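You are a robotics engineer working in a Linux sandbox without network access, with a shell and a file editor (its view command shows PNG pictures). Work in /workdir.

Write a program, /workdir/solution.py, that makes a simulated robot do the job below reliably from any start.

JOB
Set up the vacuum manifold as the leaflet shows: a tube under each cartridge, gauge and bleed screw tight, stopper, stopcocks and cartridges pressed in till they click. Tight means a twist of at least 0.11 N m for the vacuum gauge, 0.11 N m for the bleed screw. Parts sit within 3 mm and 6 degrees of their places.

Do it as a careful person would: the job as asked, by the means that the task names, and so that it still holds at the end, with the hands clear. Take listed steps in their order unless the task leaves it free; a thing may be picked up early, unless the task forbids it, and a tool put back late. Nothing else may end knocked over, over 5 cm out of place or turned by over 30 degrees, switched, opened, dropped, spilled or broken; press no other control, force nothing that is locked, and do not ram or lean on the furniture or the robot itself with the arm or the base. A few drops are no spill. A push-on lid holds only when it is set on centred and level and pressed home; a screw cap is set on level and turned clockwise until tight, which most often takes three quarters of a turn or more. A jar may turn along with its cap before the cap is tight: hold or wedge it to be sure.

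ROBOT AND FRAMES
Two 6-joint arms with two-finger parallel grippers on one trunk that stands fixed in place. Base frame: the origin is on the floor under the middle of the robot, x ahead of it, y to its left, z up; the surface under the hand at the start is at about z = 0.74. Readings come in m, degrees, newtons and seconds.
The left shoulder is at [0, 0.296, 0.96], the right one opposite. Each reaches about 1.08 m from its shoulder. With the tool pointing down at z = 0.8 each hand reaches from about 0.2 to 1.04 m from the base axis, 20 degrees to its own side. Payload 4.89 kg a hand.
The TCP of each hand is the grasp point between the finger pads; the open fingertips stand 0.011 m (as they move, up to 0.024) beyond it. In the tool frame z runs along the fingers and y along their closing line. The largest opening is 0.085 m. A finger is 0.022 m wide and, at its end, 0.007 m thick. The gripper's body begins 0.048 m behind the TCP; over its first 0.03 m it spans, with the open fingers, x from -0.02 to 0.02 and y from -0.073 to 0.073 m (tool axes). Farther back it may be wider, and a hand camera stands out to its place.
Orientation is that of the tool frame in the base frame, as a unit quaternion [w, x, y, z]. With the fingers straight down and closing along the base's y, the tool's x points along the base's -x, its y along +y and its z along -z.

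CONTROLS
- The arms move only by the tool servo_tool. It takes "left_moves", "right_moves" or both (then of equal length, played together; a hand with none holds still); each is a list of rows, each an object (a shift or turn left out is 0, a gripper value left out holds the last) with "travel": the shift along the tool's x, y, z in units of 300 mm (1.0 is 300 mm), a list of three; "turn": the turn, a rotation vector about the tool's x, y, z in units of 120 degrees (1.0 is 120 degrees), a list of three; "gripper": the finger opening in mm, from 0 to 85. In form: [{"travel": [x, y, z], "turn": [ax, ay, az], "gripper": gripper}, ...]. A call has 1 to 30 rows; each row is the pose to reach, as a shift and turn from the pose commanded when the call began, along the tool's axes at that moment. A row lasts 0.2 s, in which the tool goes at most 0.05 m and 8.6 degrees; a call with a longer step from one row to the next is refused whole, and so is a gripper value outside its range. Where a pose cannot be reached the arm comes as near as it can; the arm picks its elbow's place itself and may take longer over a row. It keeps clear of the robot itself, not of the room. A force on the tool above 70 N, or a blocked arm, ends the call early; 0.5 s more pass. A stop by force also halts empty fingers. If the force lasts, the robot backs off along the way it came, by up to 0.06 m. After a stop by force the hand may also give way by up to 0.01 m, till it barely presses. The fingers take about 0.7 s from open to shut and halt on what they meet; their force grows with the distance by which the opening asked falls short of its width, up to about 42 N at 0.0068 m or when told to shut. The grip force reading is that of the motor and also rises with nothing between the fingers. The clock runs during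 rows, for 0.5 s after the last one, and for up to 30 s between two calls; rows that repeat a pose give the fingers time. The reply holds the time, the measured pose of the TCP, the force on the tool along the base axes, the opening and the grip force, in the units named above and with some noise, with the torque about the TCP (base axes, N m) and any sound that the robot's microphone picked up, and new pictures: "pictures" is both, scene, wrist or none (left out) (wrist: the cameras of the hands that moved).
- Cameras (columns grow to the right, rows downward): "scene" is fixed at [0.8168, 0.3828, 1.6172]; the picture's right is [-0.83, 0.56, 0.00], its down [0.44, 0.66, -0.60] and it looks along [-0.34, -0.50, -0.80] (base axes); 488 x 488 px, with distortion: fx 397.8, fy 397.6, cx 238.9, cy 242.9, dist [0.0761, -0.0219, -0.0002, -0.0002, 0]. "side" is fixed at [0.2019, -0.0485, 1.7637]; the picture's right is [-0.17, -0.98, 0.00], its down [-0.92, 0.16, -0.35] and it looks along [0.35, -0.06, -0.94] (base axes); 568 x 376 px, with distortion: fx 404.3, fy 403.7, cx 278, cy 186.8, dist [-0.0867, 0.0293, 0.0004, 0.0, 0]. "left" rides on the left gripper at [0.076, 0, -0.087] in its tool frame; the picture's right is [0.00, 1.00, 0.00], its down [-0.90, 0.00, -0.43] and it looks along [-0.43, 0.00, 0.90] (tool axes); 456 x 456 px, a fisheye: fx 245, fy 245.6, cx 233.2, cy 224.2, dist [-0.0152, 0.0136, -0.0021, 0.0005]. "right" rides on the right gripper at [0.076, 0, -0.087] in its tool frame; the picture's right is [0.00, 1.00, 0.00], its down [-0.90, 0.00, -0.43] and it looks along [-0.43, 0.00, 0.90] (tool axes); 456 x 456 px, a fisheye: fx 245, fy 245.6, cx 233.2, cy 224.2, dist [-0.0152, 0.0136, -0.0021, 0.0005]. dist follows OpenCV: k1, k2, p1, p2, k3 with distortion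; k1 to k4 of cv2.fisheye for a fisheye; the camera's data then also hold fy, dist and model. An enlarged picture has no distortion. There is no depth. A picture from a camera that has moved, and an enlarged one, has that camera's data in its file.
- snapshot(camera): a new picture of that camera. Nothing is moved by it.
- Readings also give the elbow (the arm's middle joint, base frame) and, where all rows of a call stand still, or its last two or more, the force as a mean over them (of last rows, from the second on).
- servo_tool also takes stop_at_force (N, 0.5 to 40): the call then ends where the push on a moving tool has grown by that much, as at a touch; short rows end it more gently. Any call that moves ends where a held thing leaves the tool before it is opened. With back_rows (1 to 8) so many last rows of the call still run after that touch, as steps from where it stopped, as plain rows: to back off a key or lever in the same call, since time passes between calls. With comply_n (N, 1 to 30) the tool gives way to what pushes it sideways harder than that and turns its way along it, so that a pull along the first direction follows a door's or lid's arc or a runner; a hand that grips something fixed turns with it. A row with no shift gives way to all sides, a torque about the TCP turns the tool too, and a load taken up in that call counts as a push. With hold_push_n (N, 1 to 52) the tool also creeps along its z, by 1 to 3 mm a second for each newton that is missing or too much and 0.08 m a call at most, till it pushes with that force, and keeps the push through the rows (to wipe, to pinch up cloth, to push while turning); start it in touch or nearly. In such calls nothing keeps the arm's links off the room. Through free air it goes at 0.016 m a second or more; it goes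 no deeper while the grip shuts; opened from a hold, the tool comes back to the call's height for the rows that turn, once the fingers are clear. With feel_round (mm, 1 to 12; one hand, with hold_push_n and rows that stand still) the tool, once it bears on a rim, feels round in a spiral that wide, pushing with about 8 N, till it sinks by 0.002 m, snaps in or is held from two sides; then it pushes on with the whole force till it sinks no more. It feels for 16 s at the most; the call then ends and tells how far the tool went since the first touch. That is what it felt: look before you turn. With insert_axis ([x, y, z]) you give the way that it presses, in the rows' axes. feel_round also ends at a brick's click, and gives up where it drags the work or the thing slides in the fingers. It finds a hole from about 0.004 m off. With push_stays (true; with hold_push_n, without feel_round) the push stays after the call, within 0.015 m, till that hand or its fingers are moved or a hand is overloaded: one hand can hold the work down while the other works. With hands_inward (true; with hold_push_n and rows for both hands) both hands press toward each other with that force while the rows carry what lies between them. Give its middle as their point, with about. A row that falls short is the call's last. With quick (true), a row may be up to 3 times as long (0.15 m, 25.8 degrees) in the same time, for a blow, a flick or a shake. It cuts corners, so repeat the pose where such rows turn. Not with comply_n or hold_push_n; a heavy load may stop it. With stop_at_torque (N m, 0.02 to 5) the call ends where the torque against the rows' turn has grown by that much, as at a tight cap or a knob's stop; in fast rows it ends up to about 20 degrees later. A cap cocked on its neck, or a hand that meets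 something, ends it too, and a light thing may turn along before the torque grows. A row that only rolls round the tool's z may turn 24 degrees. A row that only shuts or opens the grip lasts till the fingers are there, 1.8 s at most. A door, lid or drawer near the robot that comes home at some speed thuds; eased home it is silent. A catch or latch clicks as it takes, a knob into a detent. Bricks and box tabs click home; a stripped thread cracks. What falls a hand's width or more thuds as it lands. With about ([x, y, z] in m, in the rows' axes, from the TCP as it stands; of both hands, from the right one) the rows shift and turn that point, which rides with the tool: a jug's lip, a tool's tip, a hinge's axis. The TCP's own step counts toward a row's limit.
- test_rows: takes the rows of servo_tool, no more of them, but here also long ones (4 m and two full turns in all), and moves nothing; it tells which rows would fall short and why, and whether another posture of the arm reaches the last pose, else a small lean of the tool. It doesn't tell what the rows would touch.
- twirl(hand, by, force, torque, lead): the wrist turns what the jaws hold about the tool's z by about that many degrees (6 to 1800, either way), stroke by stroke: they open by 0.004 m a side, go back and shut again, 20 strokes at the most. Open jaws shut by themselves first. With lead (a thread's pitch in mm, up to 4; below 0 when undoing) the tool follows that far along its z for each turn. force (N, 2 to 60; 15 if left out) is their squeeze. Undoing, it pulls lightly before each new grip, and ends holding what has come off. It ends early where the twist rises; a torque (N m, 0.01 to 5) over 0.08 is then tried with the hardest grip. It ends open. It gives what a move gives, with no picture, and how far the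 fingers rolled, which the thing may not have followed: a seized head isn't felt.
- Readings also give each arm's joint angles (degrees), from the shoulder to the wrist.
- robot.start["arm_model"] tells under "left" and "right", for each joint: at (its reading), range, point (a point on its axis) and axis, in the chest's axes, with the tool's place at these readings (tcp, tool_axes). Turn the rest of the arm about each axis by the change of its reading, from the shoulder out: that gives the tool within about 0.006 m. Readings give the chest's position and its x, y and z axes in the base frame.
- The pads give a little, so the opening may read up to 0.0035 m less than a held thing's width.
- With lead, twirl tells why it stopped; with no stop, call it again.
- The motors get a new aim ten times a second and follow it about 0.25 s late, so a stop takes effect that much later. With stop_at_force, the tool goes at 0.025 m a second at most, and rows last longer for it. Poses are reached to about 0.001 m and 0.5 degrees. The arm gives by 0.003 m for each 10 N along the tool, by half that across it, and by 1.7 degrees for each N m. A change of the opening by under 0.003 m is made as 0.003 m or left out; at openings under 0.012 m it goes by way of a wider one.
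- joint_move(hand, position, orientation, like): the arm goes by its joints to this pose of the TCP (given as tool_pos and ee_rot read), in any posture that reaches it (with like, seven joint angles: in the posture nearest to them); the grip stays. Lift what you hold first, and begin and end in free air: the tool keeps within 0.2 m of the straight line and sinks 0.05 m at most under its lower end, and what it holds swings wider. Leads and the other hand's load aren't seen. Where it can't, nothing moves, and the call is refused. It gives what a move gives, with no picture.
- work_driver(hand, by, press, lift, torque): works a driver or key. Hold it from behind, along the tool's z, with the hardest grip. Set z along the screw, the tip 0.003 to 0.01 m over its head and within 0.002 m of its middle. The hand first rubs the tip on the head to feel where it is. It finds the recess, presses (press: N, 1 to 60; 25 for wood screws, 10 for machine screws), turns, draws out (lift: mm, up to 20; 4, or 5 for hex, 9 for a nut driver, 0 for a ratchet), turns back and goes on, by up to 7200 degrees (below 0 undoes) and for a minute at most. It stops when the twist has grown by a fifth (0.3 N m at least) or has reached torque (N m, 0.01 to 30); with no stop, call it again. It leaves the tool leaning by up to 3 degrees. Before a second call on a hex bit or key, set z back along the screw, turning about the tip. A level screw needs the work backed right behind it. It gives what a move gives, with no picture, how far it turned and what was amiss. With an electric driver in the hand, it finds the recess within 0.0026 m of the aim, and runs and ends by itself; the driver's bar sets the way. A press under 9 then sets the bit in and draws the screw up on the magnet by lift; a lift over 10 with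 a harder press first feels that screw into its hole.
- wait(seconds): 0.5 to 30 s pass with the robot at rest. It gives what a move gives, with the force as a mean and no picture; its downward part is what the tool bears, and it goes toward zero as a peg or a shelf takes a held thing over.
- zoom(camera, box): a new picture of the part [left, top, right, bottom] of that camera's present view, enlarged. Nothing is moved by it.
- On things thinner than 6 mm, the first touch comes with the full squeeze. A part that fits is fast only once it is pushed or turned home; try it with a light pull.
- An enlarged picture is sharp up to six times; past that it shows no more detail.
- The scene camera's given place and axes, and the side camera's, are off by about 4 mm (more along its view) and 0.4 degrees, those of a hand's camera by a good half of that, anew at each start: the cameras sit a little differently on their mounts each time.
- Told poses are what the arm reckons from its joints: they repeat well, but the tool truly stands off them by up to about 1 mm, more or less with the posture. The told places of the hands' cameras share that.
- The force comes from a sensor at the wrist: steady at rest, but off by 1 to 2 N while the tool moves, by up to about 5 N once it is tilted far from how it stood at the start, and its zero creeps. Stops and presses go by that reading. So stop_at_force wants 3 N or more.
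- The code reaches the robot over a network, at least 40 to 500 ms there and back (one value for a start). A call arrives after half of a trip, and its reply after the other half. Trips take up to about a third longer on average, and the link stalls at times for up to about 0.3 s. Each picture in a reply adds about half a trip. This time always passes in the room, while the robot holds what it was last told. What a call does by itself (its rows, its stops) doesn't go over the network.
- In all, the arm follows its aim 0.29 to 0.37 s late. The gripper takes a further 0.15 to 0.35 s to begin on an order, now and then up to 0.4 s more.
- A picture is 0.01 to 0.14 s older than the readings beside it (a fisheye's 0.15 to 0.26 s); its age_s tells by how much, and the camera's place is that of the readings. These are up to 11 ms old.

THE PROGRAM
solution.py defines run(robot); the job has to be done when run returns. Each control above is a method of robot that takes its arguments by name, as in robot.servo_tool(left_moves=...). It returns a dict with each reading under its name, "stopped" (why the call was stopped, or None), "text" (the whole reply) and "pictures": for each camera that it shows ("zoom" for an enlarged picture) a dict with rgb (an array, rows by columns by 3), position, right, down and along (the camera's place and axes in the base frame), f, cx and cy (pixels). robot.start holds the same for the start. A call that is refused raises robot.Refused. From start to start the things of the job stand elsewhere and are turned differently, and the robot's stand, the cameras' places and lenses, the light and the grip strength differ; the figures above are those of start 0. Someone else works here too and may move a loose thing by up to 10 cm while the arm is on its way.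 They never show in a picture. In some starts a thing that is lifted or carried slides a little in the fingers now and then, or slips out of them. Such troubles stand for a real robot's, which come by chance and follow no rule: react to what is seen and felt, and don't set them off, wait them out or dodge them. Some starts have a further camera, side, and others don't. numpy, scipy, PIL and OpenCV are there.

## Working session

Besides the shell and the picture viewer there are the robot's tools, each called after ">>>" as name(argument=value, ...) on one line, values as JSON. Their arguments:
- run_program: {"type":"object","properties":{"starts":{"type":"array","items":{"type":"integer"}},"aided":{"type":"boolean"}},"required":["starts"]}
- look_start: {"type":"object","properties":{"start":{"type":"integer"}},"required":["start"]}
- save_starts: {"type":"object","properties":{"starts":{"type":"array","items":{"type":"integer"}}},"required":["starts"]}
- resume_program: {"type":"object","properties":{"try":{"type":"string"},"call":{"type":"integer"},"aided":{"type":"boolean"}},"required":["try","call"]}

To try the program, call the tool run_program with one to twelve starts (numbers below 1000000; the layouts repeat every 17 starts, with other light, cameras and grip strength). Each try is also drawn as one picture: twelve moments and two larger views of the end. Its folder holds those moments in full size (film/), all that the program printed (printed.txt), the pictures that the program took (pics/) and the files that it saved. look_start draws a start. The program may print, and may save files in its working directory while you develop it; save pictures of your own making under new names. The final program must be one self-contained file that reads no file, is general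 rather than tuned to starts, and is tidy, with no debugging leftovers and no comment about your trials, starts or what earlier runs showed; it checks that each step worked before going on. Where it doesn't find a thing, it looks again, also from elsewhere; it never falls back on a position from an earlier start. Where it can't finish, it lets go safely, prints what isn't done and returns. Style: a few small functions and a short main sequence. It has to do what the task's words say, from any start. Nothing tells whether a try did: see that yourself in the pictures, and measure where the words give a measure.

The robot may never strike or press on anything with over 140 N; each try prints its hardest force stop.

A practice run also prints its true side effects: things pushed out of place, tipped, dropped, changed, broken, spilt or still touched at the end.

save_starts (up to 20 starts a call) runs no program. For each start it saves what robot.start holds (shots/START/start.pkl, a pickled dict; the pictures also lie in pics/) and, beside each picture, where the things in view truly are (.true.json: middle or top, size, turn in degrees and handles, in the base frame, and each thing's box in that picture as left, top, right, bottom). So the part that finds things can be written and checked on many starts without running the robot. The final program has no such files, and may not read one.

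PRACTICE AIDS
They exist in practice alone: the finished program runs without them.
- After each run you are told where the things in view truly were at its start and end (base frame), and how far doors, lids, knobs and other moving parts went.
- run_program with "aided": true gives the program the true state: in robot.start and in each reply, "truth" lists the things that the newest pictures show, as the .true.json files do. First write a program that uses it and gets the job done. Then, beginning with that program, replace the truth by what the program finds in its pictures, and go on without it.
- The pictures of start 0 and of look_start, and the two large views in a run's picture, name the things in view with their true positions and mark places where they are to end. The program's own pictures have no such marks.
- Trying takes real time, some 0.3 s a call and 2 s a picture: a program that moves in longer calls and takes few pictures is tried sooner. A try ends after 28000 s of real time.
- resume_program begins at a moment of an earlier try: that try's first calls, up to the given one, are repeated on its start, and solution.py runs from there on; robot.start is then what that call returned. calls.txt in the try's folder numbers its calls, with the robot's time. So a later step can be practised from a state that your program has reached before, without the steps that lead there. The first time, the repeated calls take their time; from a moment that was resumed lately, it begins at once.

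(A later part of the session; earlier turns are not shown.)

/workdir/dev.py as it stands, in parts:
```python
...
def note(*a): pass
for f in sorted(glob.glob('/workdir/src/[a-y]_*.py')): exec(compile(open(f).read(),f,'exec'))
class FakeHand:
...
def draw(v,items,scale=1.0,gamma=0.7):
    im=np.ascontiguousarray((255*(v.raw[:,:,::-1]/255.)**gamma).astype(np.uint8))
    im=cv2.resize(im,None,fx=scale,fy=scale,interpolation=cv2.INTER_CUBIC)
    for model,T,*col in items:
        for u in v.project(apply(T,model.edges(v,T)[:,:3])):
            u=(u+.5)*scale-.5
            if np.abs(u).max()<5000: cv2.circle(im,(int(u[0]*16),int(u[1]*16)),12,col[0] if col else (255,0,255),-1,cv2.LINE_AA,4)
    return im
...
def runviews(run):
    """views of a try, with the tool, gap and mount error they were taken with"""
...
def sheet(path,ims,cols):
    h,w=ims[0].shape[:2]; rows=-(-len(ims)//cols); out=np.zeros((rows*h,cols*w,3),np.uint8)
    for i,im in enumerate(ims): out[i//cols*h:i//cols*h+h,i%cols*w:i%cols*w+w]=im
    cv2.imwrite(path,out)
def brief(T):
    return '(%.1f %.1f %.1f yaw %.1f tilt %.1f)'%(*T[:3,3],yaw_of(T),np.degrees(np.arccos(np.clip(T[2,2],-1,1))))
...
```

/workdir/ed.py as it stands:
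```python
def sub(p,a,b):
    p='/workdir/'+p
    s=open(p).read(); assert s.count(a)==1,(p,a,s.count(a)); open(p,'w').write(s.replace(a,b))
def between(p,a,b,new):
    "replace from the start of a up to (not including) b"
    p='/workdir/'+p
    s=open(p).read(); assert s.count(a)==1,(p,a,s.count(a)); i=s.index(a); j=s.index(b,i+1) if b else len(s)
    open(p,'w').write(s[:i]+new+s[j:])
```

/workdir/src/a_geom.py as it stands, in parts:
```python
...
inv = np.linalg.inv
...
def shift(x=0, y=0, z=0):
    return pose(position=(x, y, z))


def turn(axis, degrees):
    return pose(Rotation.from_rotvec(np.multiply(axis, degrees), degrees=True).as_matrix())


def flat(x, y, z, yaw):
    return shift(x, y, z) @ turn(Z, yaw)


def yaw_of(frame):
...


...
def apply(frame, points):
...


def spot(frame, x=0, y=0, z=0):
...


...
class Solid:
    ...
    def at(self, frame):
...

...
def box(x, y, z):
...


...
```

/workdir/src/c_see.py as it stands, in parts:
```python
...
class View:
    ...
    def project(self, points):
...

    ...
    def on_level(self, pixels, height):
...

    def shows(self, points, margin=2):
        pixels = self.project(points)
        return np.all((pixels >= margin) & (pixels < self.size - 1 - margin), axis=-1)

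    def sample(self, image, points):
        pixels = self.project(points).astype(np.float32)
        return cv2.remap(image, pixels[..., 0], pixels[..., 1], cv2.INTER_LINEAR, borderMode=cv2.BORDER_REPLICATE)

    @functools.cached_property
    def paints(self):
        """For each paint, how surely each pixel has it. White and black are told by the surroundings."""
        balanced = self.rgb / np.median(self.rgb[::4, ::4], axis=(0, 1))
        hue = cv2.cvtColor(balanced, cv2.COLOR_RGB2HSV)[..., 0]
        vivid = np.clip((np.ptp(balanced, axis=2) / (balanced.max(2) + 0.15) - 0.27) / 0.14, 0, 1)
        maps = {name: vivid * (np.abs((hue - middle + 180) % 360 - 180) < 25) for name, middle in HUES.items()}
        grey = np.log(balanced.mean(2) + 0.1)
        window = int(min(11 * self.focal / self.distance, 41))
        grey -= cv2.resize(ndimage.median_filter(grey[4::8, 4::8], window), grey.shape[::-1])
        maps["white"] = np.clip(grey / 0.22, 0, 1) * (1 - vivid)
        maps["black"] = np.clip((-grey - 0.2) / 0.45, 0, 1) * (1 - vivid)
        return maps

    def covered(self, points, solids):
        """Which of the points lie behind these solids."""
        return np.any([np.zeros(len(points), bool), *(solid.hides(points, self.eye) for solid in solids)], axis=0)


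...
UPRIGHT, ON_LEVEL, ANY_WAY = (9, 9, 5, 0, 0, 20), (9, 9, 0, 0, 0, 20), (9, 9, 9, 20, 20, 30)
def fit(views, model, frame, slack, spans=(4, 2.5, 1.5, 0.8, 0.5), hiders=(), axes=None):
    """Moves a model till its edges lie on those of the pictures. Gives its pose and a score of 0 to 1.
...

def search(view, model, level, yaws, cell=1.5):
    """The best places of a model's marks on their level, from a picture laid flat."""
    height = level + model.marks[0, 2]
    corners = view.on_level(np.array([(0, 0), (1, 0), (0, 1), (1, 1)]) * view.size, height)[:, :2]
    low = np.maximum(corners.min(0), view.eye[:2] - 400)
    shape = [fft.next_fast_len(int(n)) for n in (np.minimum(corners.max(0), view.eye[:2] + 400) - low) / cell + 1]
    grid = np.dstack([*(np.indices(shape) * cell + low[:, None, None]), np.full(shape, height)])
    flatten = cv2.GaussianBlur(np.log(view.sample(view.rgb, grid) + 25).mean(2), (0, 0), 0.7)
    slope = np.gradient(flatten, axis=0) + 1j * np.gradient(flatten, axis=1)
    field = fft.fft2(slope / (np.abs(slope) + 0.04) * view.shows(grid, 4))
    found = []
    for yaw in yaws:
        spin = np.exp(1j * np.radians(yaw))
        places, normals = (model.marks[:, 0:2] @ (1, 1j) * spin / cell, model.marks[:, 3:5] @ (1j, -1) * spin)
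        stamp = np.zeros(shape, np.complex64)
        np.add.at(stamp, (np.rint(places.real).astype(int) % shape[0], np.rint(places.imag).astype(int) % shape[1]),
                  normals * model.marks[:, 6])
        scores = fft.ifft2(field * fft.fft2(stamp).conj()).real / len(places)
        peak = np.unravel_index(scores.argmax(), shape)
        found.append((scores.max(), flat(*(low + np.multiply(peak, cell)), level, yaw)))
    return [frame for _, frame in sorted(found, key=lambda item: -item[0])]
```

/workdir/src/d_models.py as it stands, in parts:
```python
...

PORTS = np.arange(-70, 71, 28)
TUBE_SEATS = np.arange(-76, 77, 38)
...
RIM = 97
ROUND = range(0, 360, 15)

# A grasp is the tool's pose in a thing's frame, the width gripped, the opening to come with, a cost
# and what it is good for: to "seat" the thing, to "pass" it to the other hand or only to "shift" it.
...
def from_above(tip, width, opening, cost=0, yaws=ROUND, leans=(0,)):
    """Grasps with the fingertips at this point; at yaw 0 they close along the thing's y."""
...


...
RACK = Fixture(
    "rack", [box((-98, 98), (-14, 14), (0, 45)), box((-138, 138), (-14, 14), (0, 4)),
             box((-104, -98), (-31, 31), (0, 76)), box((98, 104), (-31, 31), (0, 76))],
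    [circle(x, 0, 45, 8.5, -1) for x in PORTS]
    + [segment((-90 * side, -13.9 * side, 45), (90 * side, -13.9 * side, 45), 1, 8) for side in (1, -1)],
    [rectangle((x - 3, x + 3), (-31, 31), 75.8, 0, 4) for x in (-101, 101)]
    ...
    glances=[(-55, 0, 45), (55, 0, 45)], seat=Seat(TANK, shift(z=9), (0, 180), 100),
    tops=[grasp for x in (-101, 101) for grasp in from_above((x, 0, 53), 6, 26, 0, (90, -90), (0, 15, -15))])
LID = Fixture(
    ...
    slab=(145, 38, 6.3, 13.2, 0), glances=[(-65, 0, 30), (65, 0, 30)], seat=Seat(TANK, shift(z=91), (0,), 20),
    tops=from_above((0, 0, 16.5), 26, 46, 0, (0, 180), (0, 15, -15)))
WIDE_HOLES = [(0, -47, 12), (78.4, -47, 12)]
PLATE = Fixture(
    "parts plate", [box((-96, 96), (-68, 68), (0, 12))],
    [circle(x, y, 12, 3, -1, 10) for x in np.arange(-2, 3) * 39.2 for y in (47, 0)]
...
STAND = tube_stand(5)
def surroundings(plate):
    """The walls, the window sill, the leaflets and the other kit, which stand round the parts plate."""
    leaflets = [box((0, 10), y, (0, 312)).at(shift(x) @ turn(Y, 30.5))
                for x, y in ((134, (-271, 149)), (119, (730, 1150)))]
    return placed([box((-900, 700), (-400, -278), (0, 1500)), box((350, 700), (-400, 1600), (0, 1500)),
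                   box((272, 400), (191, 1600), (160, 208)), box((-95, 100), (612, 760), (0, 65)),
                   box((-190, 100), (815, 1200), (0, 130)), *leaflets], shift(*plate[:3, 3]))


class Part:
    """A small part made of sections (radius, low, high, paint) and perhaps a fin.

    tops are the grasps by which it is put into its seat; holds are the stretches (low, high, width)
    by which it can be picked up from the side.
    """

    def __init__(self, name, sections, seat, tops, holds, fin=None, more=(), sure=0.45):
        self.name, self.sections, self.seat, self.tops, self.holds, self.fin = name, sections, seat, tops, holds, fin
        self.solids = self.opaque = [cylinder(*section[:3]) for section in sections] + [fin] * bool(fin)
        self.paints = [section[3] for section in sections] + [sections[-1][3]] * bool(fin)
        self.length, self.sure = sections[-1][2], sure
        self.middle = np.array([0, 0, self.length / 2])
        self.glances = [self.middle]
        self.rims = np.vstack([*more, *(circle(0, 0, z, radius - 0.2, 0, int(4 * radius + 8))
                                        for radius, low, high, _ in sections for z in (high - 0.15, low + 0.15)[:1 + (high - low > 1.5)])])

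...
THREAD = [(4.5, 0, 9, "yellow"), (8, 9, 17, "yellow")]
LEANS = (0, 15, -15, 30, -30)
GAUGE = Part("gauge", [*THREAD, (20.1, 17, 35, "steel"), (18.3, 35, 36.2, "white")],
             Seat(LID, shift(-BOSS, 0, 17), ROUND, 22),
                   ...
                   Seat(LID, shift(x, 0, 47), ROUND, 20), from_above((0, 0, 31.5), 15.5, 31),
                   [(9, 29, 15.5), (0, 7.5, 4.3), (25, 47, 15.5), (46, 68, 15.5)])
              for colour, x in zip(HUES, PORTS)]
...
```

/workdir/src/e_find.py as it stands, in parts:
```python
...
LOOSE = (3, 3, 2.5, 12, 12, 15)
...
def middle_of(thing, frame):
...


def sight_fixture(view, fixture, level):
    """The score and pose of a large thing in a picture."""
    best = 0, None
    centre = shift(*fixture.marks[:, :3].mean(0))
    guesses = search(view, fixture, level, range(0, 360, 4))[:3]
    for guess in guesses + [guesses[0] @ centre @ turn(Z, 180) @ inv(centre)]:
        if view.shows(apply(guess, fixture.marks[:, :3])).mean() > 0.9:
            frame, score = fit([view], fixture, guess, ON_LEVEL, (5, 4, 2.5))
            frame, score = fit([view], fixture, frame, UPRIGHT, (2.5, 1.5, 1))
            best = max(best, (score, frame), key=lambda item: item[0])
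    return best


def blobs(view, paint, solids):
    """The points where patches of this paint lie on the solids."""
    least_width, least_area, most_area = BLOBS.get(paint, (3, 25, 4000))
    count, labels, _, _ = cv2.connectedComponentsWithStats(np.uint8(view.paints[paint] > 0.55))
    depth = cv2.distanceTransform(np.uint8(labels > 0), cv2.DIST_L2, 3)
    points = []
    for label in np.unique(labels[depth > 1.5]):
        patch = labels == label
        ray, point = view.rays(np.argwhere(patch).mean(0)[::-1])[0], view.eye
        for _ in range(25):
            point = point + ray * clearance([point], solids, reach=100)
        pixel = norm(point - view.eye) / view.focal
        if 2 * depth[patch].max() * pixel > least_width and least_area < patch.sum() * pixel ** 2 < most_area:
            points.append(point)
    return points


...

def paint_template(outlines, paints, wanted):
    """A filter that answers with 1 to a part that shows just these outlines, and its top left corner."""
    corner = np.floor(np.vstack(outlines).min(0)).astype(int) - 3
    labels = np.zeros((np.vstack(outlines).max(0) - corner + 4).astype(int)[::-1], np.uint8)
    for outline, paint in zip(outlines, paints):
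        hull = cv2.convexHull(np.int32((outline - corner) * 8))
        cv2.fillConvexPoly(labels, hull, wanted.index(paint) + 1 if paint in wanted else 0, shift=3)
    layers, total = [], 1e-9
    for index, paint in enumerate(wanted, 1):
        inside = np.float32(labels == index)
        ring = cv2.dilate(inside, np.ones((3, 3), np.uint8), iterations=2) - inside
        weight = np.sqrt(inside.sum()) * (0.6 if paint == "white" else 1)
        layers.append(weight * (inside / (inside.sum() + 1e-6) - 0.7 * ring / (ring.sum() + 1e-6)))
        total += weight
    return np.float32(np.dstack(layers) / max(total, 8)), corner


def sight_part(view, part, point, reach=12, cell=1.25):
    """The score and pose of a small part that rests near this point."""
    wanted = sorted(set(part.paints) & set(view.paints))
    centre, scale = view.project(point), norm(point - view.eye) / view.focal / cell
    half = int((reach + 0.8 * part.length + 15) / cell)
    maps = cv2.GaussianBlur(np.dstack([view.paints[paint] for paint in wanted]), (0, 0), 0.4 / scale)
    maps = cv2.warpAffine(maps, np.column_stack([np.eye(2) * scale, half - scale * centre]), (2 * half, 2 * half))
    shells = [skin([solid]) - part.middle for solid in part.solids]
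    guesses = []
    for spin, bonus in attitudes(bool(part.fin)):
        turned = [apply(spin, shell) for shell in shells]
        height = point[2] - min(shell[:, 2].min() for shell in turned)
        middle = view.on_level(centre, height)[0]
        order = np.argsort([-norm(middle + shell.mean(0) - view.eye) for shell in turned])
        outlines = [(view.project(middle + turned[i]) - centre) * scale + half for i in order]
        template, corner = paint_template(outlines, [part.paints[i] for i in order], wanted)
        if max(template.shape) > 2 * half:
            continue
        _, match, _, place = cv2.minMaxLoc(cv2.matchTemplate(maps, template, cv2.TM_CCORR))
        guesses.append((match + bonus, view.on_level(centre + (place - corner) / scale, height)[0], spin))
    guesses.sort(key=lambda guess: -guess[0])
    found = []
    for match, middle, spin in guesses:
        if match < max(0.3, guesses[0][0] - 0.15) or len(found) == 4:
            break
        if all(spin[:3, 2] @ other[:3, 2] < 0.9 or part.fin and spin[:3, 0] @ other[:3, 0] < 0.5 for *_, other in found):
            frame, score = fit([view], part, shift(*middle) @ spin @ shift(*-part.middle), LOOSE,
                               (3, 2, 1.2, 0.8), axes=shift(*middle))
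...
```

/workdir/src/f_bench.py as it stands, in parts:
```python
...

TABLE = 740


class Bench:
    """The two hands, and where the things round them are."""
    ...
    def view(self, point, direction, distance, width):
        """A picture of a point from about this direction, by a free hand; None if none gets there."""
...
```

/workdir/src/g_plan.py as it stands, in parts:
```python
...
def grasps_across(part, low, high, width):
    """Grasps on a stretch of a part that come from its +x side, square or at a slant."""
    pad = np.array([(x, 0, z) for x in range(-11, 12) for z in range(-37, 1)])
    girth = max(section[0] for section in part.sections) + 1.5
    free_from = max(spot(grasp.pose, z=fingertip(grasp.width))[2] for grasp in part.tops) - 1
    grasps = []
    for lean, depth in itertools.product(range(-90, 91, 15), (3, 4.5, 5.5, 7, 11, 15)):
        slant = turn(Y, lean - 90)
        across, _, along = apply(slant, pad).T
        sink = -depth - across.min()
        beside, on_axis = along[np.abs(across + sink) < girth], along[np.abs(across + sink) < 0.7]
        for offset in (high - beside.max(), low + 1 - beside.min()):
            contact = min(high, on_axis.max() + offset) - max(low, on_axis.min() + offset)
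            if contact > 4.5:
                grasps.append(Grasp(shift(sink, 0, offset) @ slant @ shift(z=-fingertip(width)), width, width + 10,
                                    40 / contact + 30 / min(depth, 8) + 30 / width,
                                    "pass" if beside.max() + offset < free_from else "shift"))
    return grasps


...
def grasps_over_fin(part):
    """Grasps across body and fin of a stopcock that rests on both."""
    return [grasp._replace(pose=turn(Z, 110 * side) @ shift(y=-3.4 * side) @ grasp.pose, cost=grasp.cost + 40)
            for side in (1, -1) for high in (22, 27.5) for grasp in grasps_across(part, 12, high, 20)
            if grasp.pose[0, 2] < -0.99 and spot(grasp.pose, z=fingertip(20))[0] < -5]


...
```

```bash
cd /workdir && cat > /tmp/p.py <<'EOF'
import sys; sys.path.insert(0,'/workdir')
from ed import *
# models
sub('src/d_models.py','''.at(shift(x) @ turn(Y, 30.5))
                for x, y in ((134, (-271, 149)),''','''.at(shift(x) @ turn(Y, 30))
                for x, y in ((140, (-271, 149)),''')
sub('src/d_models.py','box((-96, 96), (-68, 68), (0, 12))','box((-96, 95), (-66, 66), (0, 12))')
sub('src/d_models.py','fin=None, more=(), sure=0.45):','fin=None, more=(), sure=0.45, lie=90):')
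sub('src/d_models.py','self.length, self.sure = sections[-1][2], sure','self.length, self.sure, self.lie = sections[-1][2], sure, lie')
sub('src/d_models.py','(25, 47, 15.5), (46, 68, 15.5)])','(25, 47, 15.5), (46, 68, 15.5)], lie=87.5)')
sub('src/d_models.py','by which it can be picked up from the side.','by which it can be picked up from the side. lie is its tilt when it lies on the table.')
sub('src/d_models.py','from_above((x, 0, 53), 6, 26, 0, (90, -90), (0, 15, -15))','from_above((x, 0, 53), 6, 26, 0, (90, -90), (*LEANS, 45, -45, 60, -60))')
sub('src/d_models.py','tops=from_above((0, 0, 16.5), 26, 46, 0, (0, 180), (0, 15, -15)))','tops=from_above((0, 0, 16.5), 26, 46, 0, (0, 180)) + from_above((0, 0, 19), 26, 46, 0, (0, 180), LEANS[1:]))')
sub('src/d_models.py','LEANS = (0, 15, -15, 30, -30)\n','')
sub('src/d_models.py','ROUND = range(0, 360, 15)\n','ROUND = range(0, 360, 15)\nLEANS = (0, 15, -15, 30, -30)\n')
# search
between('src/c_see.py','def search(',None,'''def search(view, model, frames, cell=1.5):
    """Slides a model about from each of these poses over a picture laid flat. Gives the poses found, best first."""
    height = spot(frames[0], *model.middle)[2]
    corners = view.on_level(np.array([(0, 0), (1, 0), (0, 1), (1, 1)]) * view.size, height)[:, :2]
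    low = np.maximum(corners.min(0), view.eye[:2] - 400)
    shape = [fft.next_fast_len(int(n)) for n in (np.minimum(corners.max(0), view.eye[:2] + 400) - low) / cell + 1]
    grid = np.dstack([*(np.indices(shape) * cell + low[:, None, None]), np.full(shape, height)])
    flatten = cv2.GaussianBlur(np.log(view.sample(view.rgb, grid) + 25).mean(2), (0, 0), 0.7)
    slope = np.gradient(flatten, axis=0) + 1j * np.gradient(flatten, axis=1)
    field = fft.fft2(slope / (np.abs(slope) + 0.04) * view.shows(grid, 4))
    found = []
    for frame in frames:
        marks = np.vstack([model.middle, model.marks[:, :3]])
        places = view.on_level(view.project(apply(frame, marks)), height)[:, :2]
        cells = np.rint((places[1:] - places[0]) / cell).astype(int) % shape
        stamp = np.zeros(shape, np.complex64)
        np.add.at(stamp, tuple(cells.T), model.marks[:, 3:6] @ frame[:2, :3].T @ (1j, -1) * model.marks[:, 6])
        scores = fft.ifft2(field * fft.fft2(stamp).conj()).real
        middle = spot(frame, *model.middle)
        peak = view.on_level(view.project(grid[np.unravel_index(scores.argmax(), shape)]), middle[2])[0]
        found.append((scores.max(), shift(*peak - middle) @ frame))
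    return [frame for _, frame in sorted(found, key=lambda item: -item[0])]
''')
between('src/e_find.py','LOOSE = ','BLOBS','LOOSE, RESTING = (3, 3, 2.5, 12, 12, 15), (5, 5, 1, 0.5, 0.5, 15)\n')
between('src/e_find.py','def sight_fixture','def blobs','''def sight_fixture(view, fixture, level):
    """The score and pose of a large thing that stands on this level."""
    best = 0, None
    centre, middle = shift(*fixture.marks[:, :3].mean(0)), view.on_level(view.middle, level)[0]
    guesses = search(view, fixture, [flat(*middle, yaw) for yaw in range(0, 360, 4)])[:3]
    for guess in guesses + [guesses[0] @ centre @ turn(Z, 180) @ inv(centre)]:
        if view.shows(apply(guess, fixture.marks[:, :3])).mean() > 0.9:
            frame, score = fit([view], fixture, guess, ON_LEVEL, (5, 4, 2.5))
            frame, score = fit([view], fixture, frame, UPRIGHT, (2.5, 1.5, 1))
            frame = flat(*view.on_level(view.project(frame[:3, 3]), level)[0], yaw_of(frame))
            best = max(best, (score, frame), key=lambda item: item[0])
    return best


def sight_fallen(view, fixture, dropped):
    """The score and pose of a large thing that fell from this pose and may lie askew on something."""
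    x, y, _ = middle_of(fixture, dropped)
    frames = [flat(x, y, TABLE + fixture.middle[2] + height, yaw_of(dropped) + yaw) @ turn(Y, pitch)
              @ shift(*-fixture.middle) for height in (50, 0, 25, 75, 100) for yaw in range(-48, 49, 4)
              for pitch in range(-20, 21, 10)]
    fits = []
    for guess, roll in itertools.product(search(view, fixture, frames, 2)[:8], (0, 15, -15, 30, -30, 45, -45)):
        axes = guess @ shift(*fixture.middle) @ turn(X, roll)
        fits.append(fit([view], fixture, axes @ shift(*-fixture.middle), ANY_WAY, (7, 5, 4, 3, 2, 1.5, 1), axes=axes))
    frame, score = max(fits, key=lambda item: item[1])
    return score, frame


''')
between('src/e_find.py','@functools.cache\ndef attitudes','def paint_template','''@functools.cache
def attitudes(part):
    """The ways a part may stand, lie or lean, and whether each is one of rest on the table."""
    finned = bool(part.fin)
    ways = [(turn(Z, yaw) @ turn(Y, tilt), True) for tilt in (0, 180) for yaw in range(0, 360, 30 if finned else 360)]
    ways += [(turn(Z, yaw) @ turn(Y, part.lie) @ turn(Z, roll), True)
             for yaw in range(0, 360, 10) for roll in ((70, -70) if finned else (0,))]
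    return ways + [(turn(Z, yaw) @ turn(Y, tilt) @ turn(Z, roll), False) for tilt in (25, 50, 72, 102, 125)
                   for yaw in range(0, 360, 15) for roll in ((90, 180, -90) if finned else (0,))]


''')
sub('src/e_find.py','for spin, bonus in attitudes(bool(part.fin)):','for spin, at_rest in attitudes(part):')
between('src/e_find.py','        guesses.append((match + bonus',None,'''        guesses.append((match + 0.04 * at_rest, view.on_level(centre + (place - corner) / scale, height)[0], spin, at_rest))
    guesses.sort(key=lambda guess: -guess[0])
    found = []
    for match, middle, spin, at_rest in guesses:
        if match < max(0.3, guesses[0][0] - 0.15) or len(found) == 5:
            break
        if all(spin[:3, 2] @ other[:3, 2] < 0.9 or part.fin and spin[:3, 0] @ other[:3, 0] < 0.5 or at_rest > rested
               for _, _, other, rested in found):
            frame, score = fit([view], part, shift(*middle) @ spin @ shift(*-part.middle), RESTING if at_rest else LOOSE,
                               (3, 2, 1.2, 0.8), axes=shift(*middle))
            found.append(((match + score + 0.04 * at_rest) / 2, frame, spin, at_rest))
    return max(found, key=lambda item: item[0], default=(0, None))[:2]
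''')
sub('src/f_bench.py','TABLE = 740\n\n\n','\n')
sub('src/d_models.py','PORTS = np.arange','TABLE = 740\nPORTS = np.arange')
sub('src/g_plan.py','for offset in (high - beside.max(), low + 1 - beside.min()):','for offset in np.linspace(high - beside.max(), low + 1 - beside.min(), 2 if lean or high - low < 10 else 5):')
sub('src/g_plan.py','for high in (22, 27.5) for grasp in grasps_across(part, 12, high, 20)','for high in (22, 25, 28, 31) for grasp in grasps_across(part, high - 15, high, 20)')
EOF
python3 /tmp/p.py; cat > /tmp/t.py <<'EOF'
import sys; sys.path.insert(0,'/workdir')
from dev import *
V={v.n:v for v in runviews('runs/014_start15')}
ims=[]
for n in (28,30):
    t0=time.time(); s,f=sight_fallen(V[n],RACK,flat(790,-25,866,91)); print(n,round(s,2),brief(f),middle_of(RACK,f),time.time()-t0); ims.append(draw(V[n],[(RACK,f)],1.3))
for run,ns in (('014_start15',range(16)),('014_start0',range(18)),('014_start3',range(11))):
    for v in runviews('runs/'+run):
        if v.n in ns and v.focal<400:
            s,f=sight_fixture(v,STAND,740); print(run,v.n,round(s,2),f is not None and brief(f))
            if s>.42: ims.append(draw(v,[(STAND,f)],1.3))
sheet('v/a.png',ims[:6],3)
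EOF
python3 /tmp/t.py
```

```text
28 0.81 (829.0 -35.0 835.9 yaw 87.3 tilt 40.7) [800.03 -30.43 869.98] 1.6745789051055908
30 0.81 (828.6 -34.9 835.9 yaw 87.4 tilt 40.6) [799.6  -30.43 870.02] 1.4458045959472656
014_start15 8 0.2 (996.7 -293.7 740.0 yaw 75.3 tilt 0.0)
014_start15 10 0.23 (703.0 22.2 740.0 yaw -76.1 tilt 0.0)
014_start15 12 0.21 (645.8 146.5 740.0 yaw 104.3 tilt 0.0)
014_start15 15 0.56 (870.8 211.9 740.0 yaw 173.1 tilt 0.0)
014_start0 8 0.24 (947.9 -427.6 740.0 yaw 27.2 tilt 0.0)
014_start0 10 0.31 (606.3 119.8 740.0 yaw 95.9 tilt 0.0)
014_start0 12 0.49 (561.0 196.4 740.0 yaw 176.5 tilt 0.0)
014_start0 15 0.47 (597.1 198.0 740.0 yaw 176.5 tilt 0.0)
014_start0 17 0.51 (559.7 199.4 740.0 yaw 176.4 tilt 0.0)
014_start3 8 0.22 (911.9 -241.6 740.0 yaw -105.2 tilt 0.0)
014_start3 10 0.51 (729.6 198.8 740.0 yaw 171.8 tilt 0.0)
```

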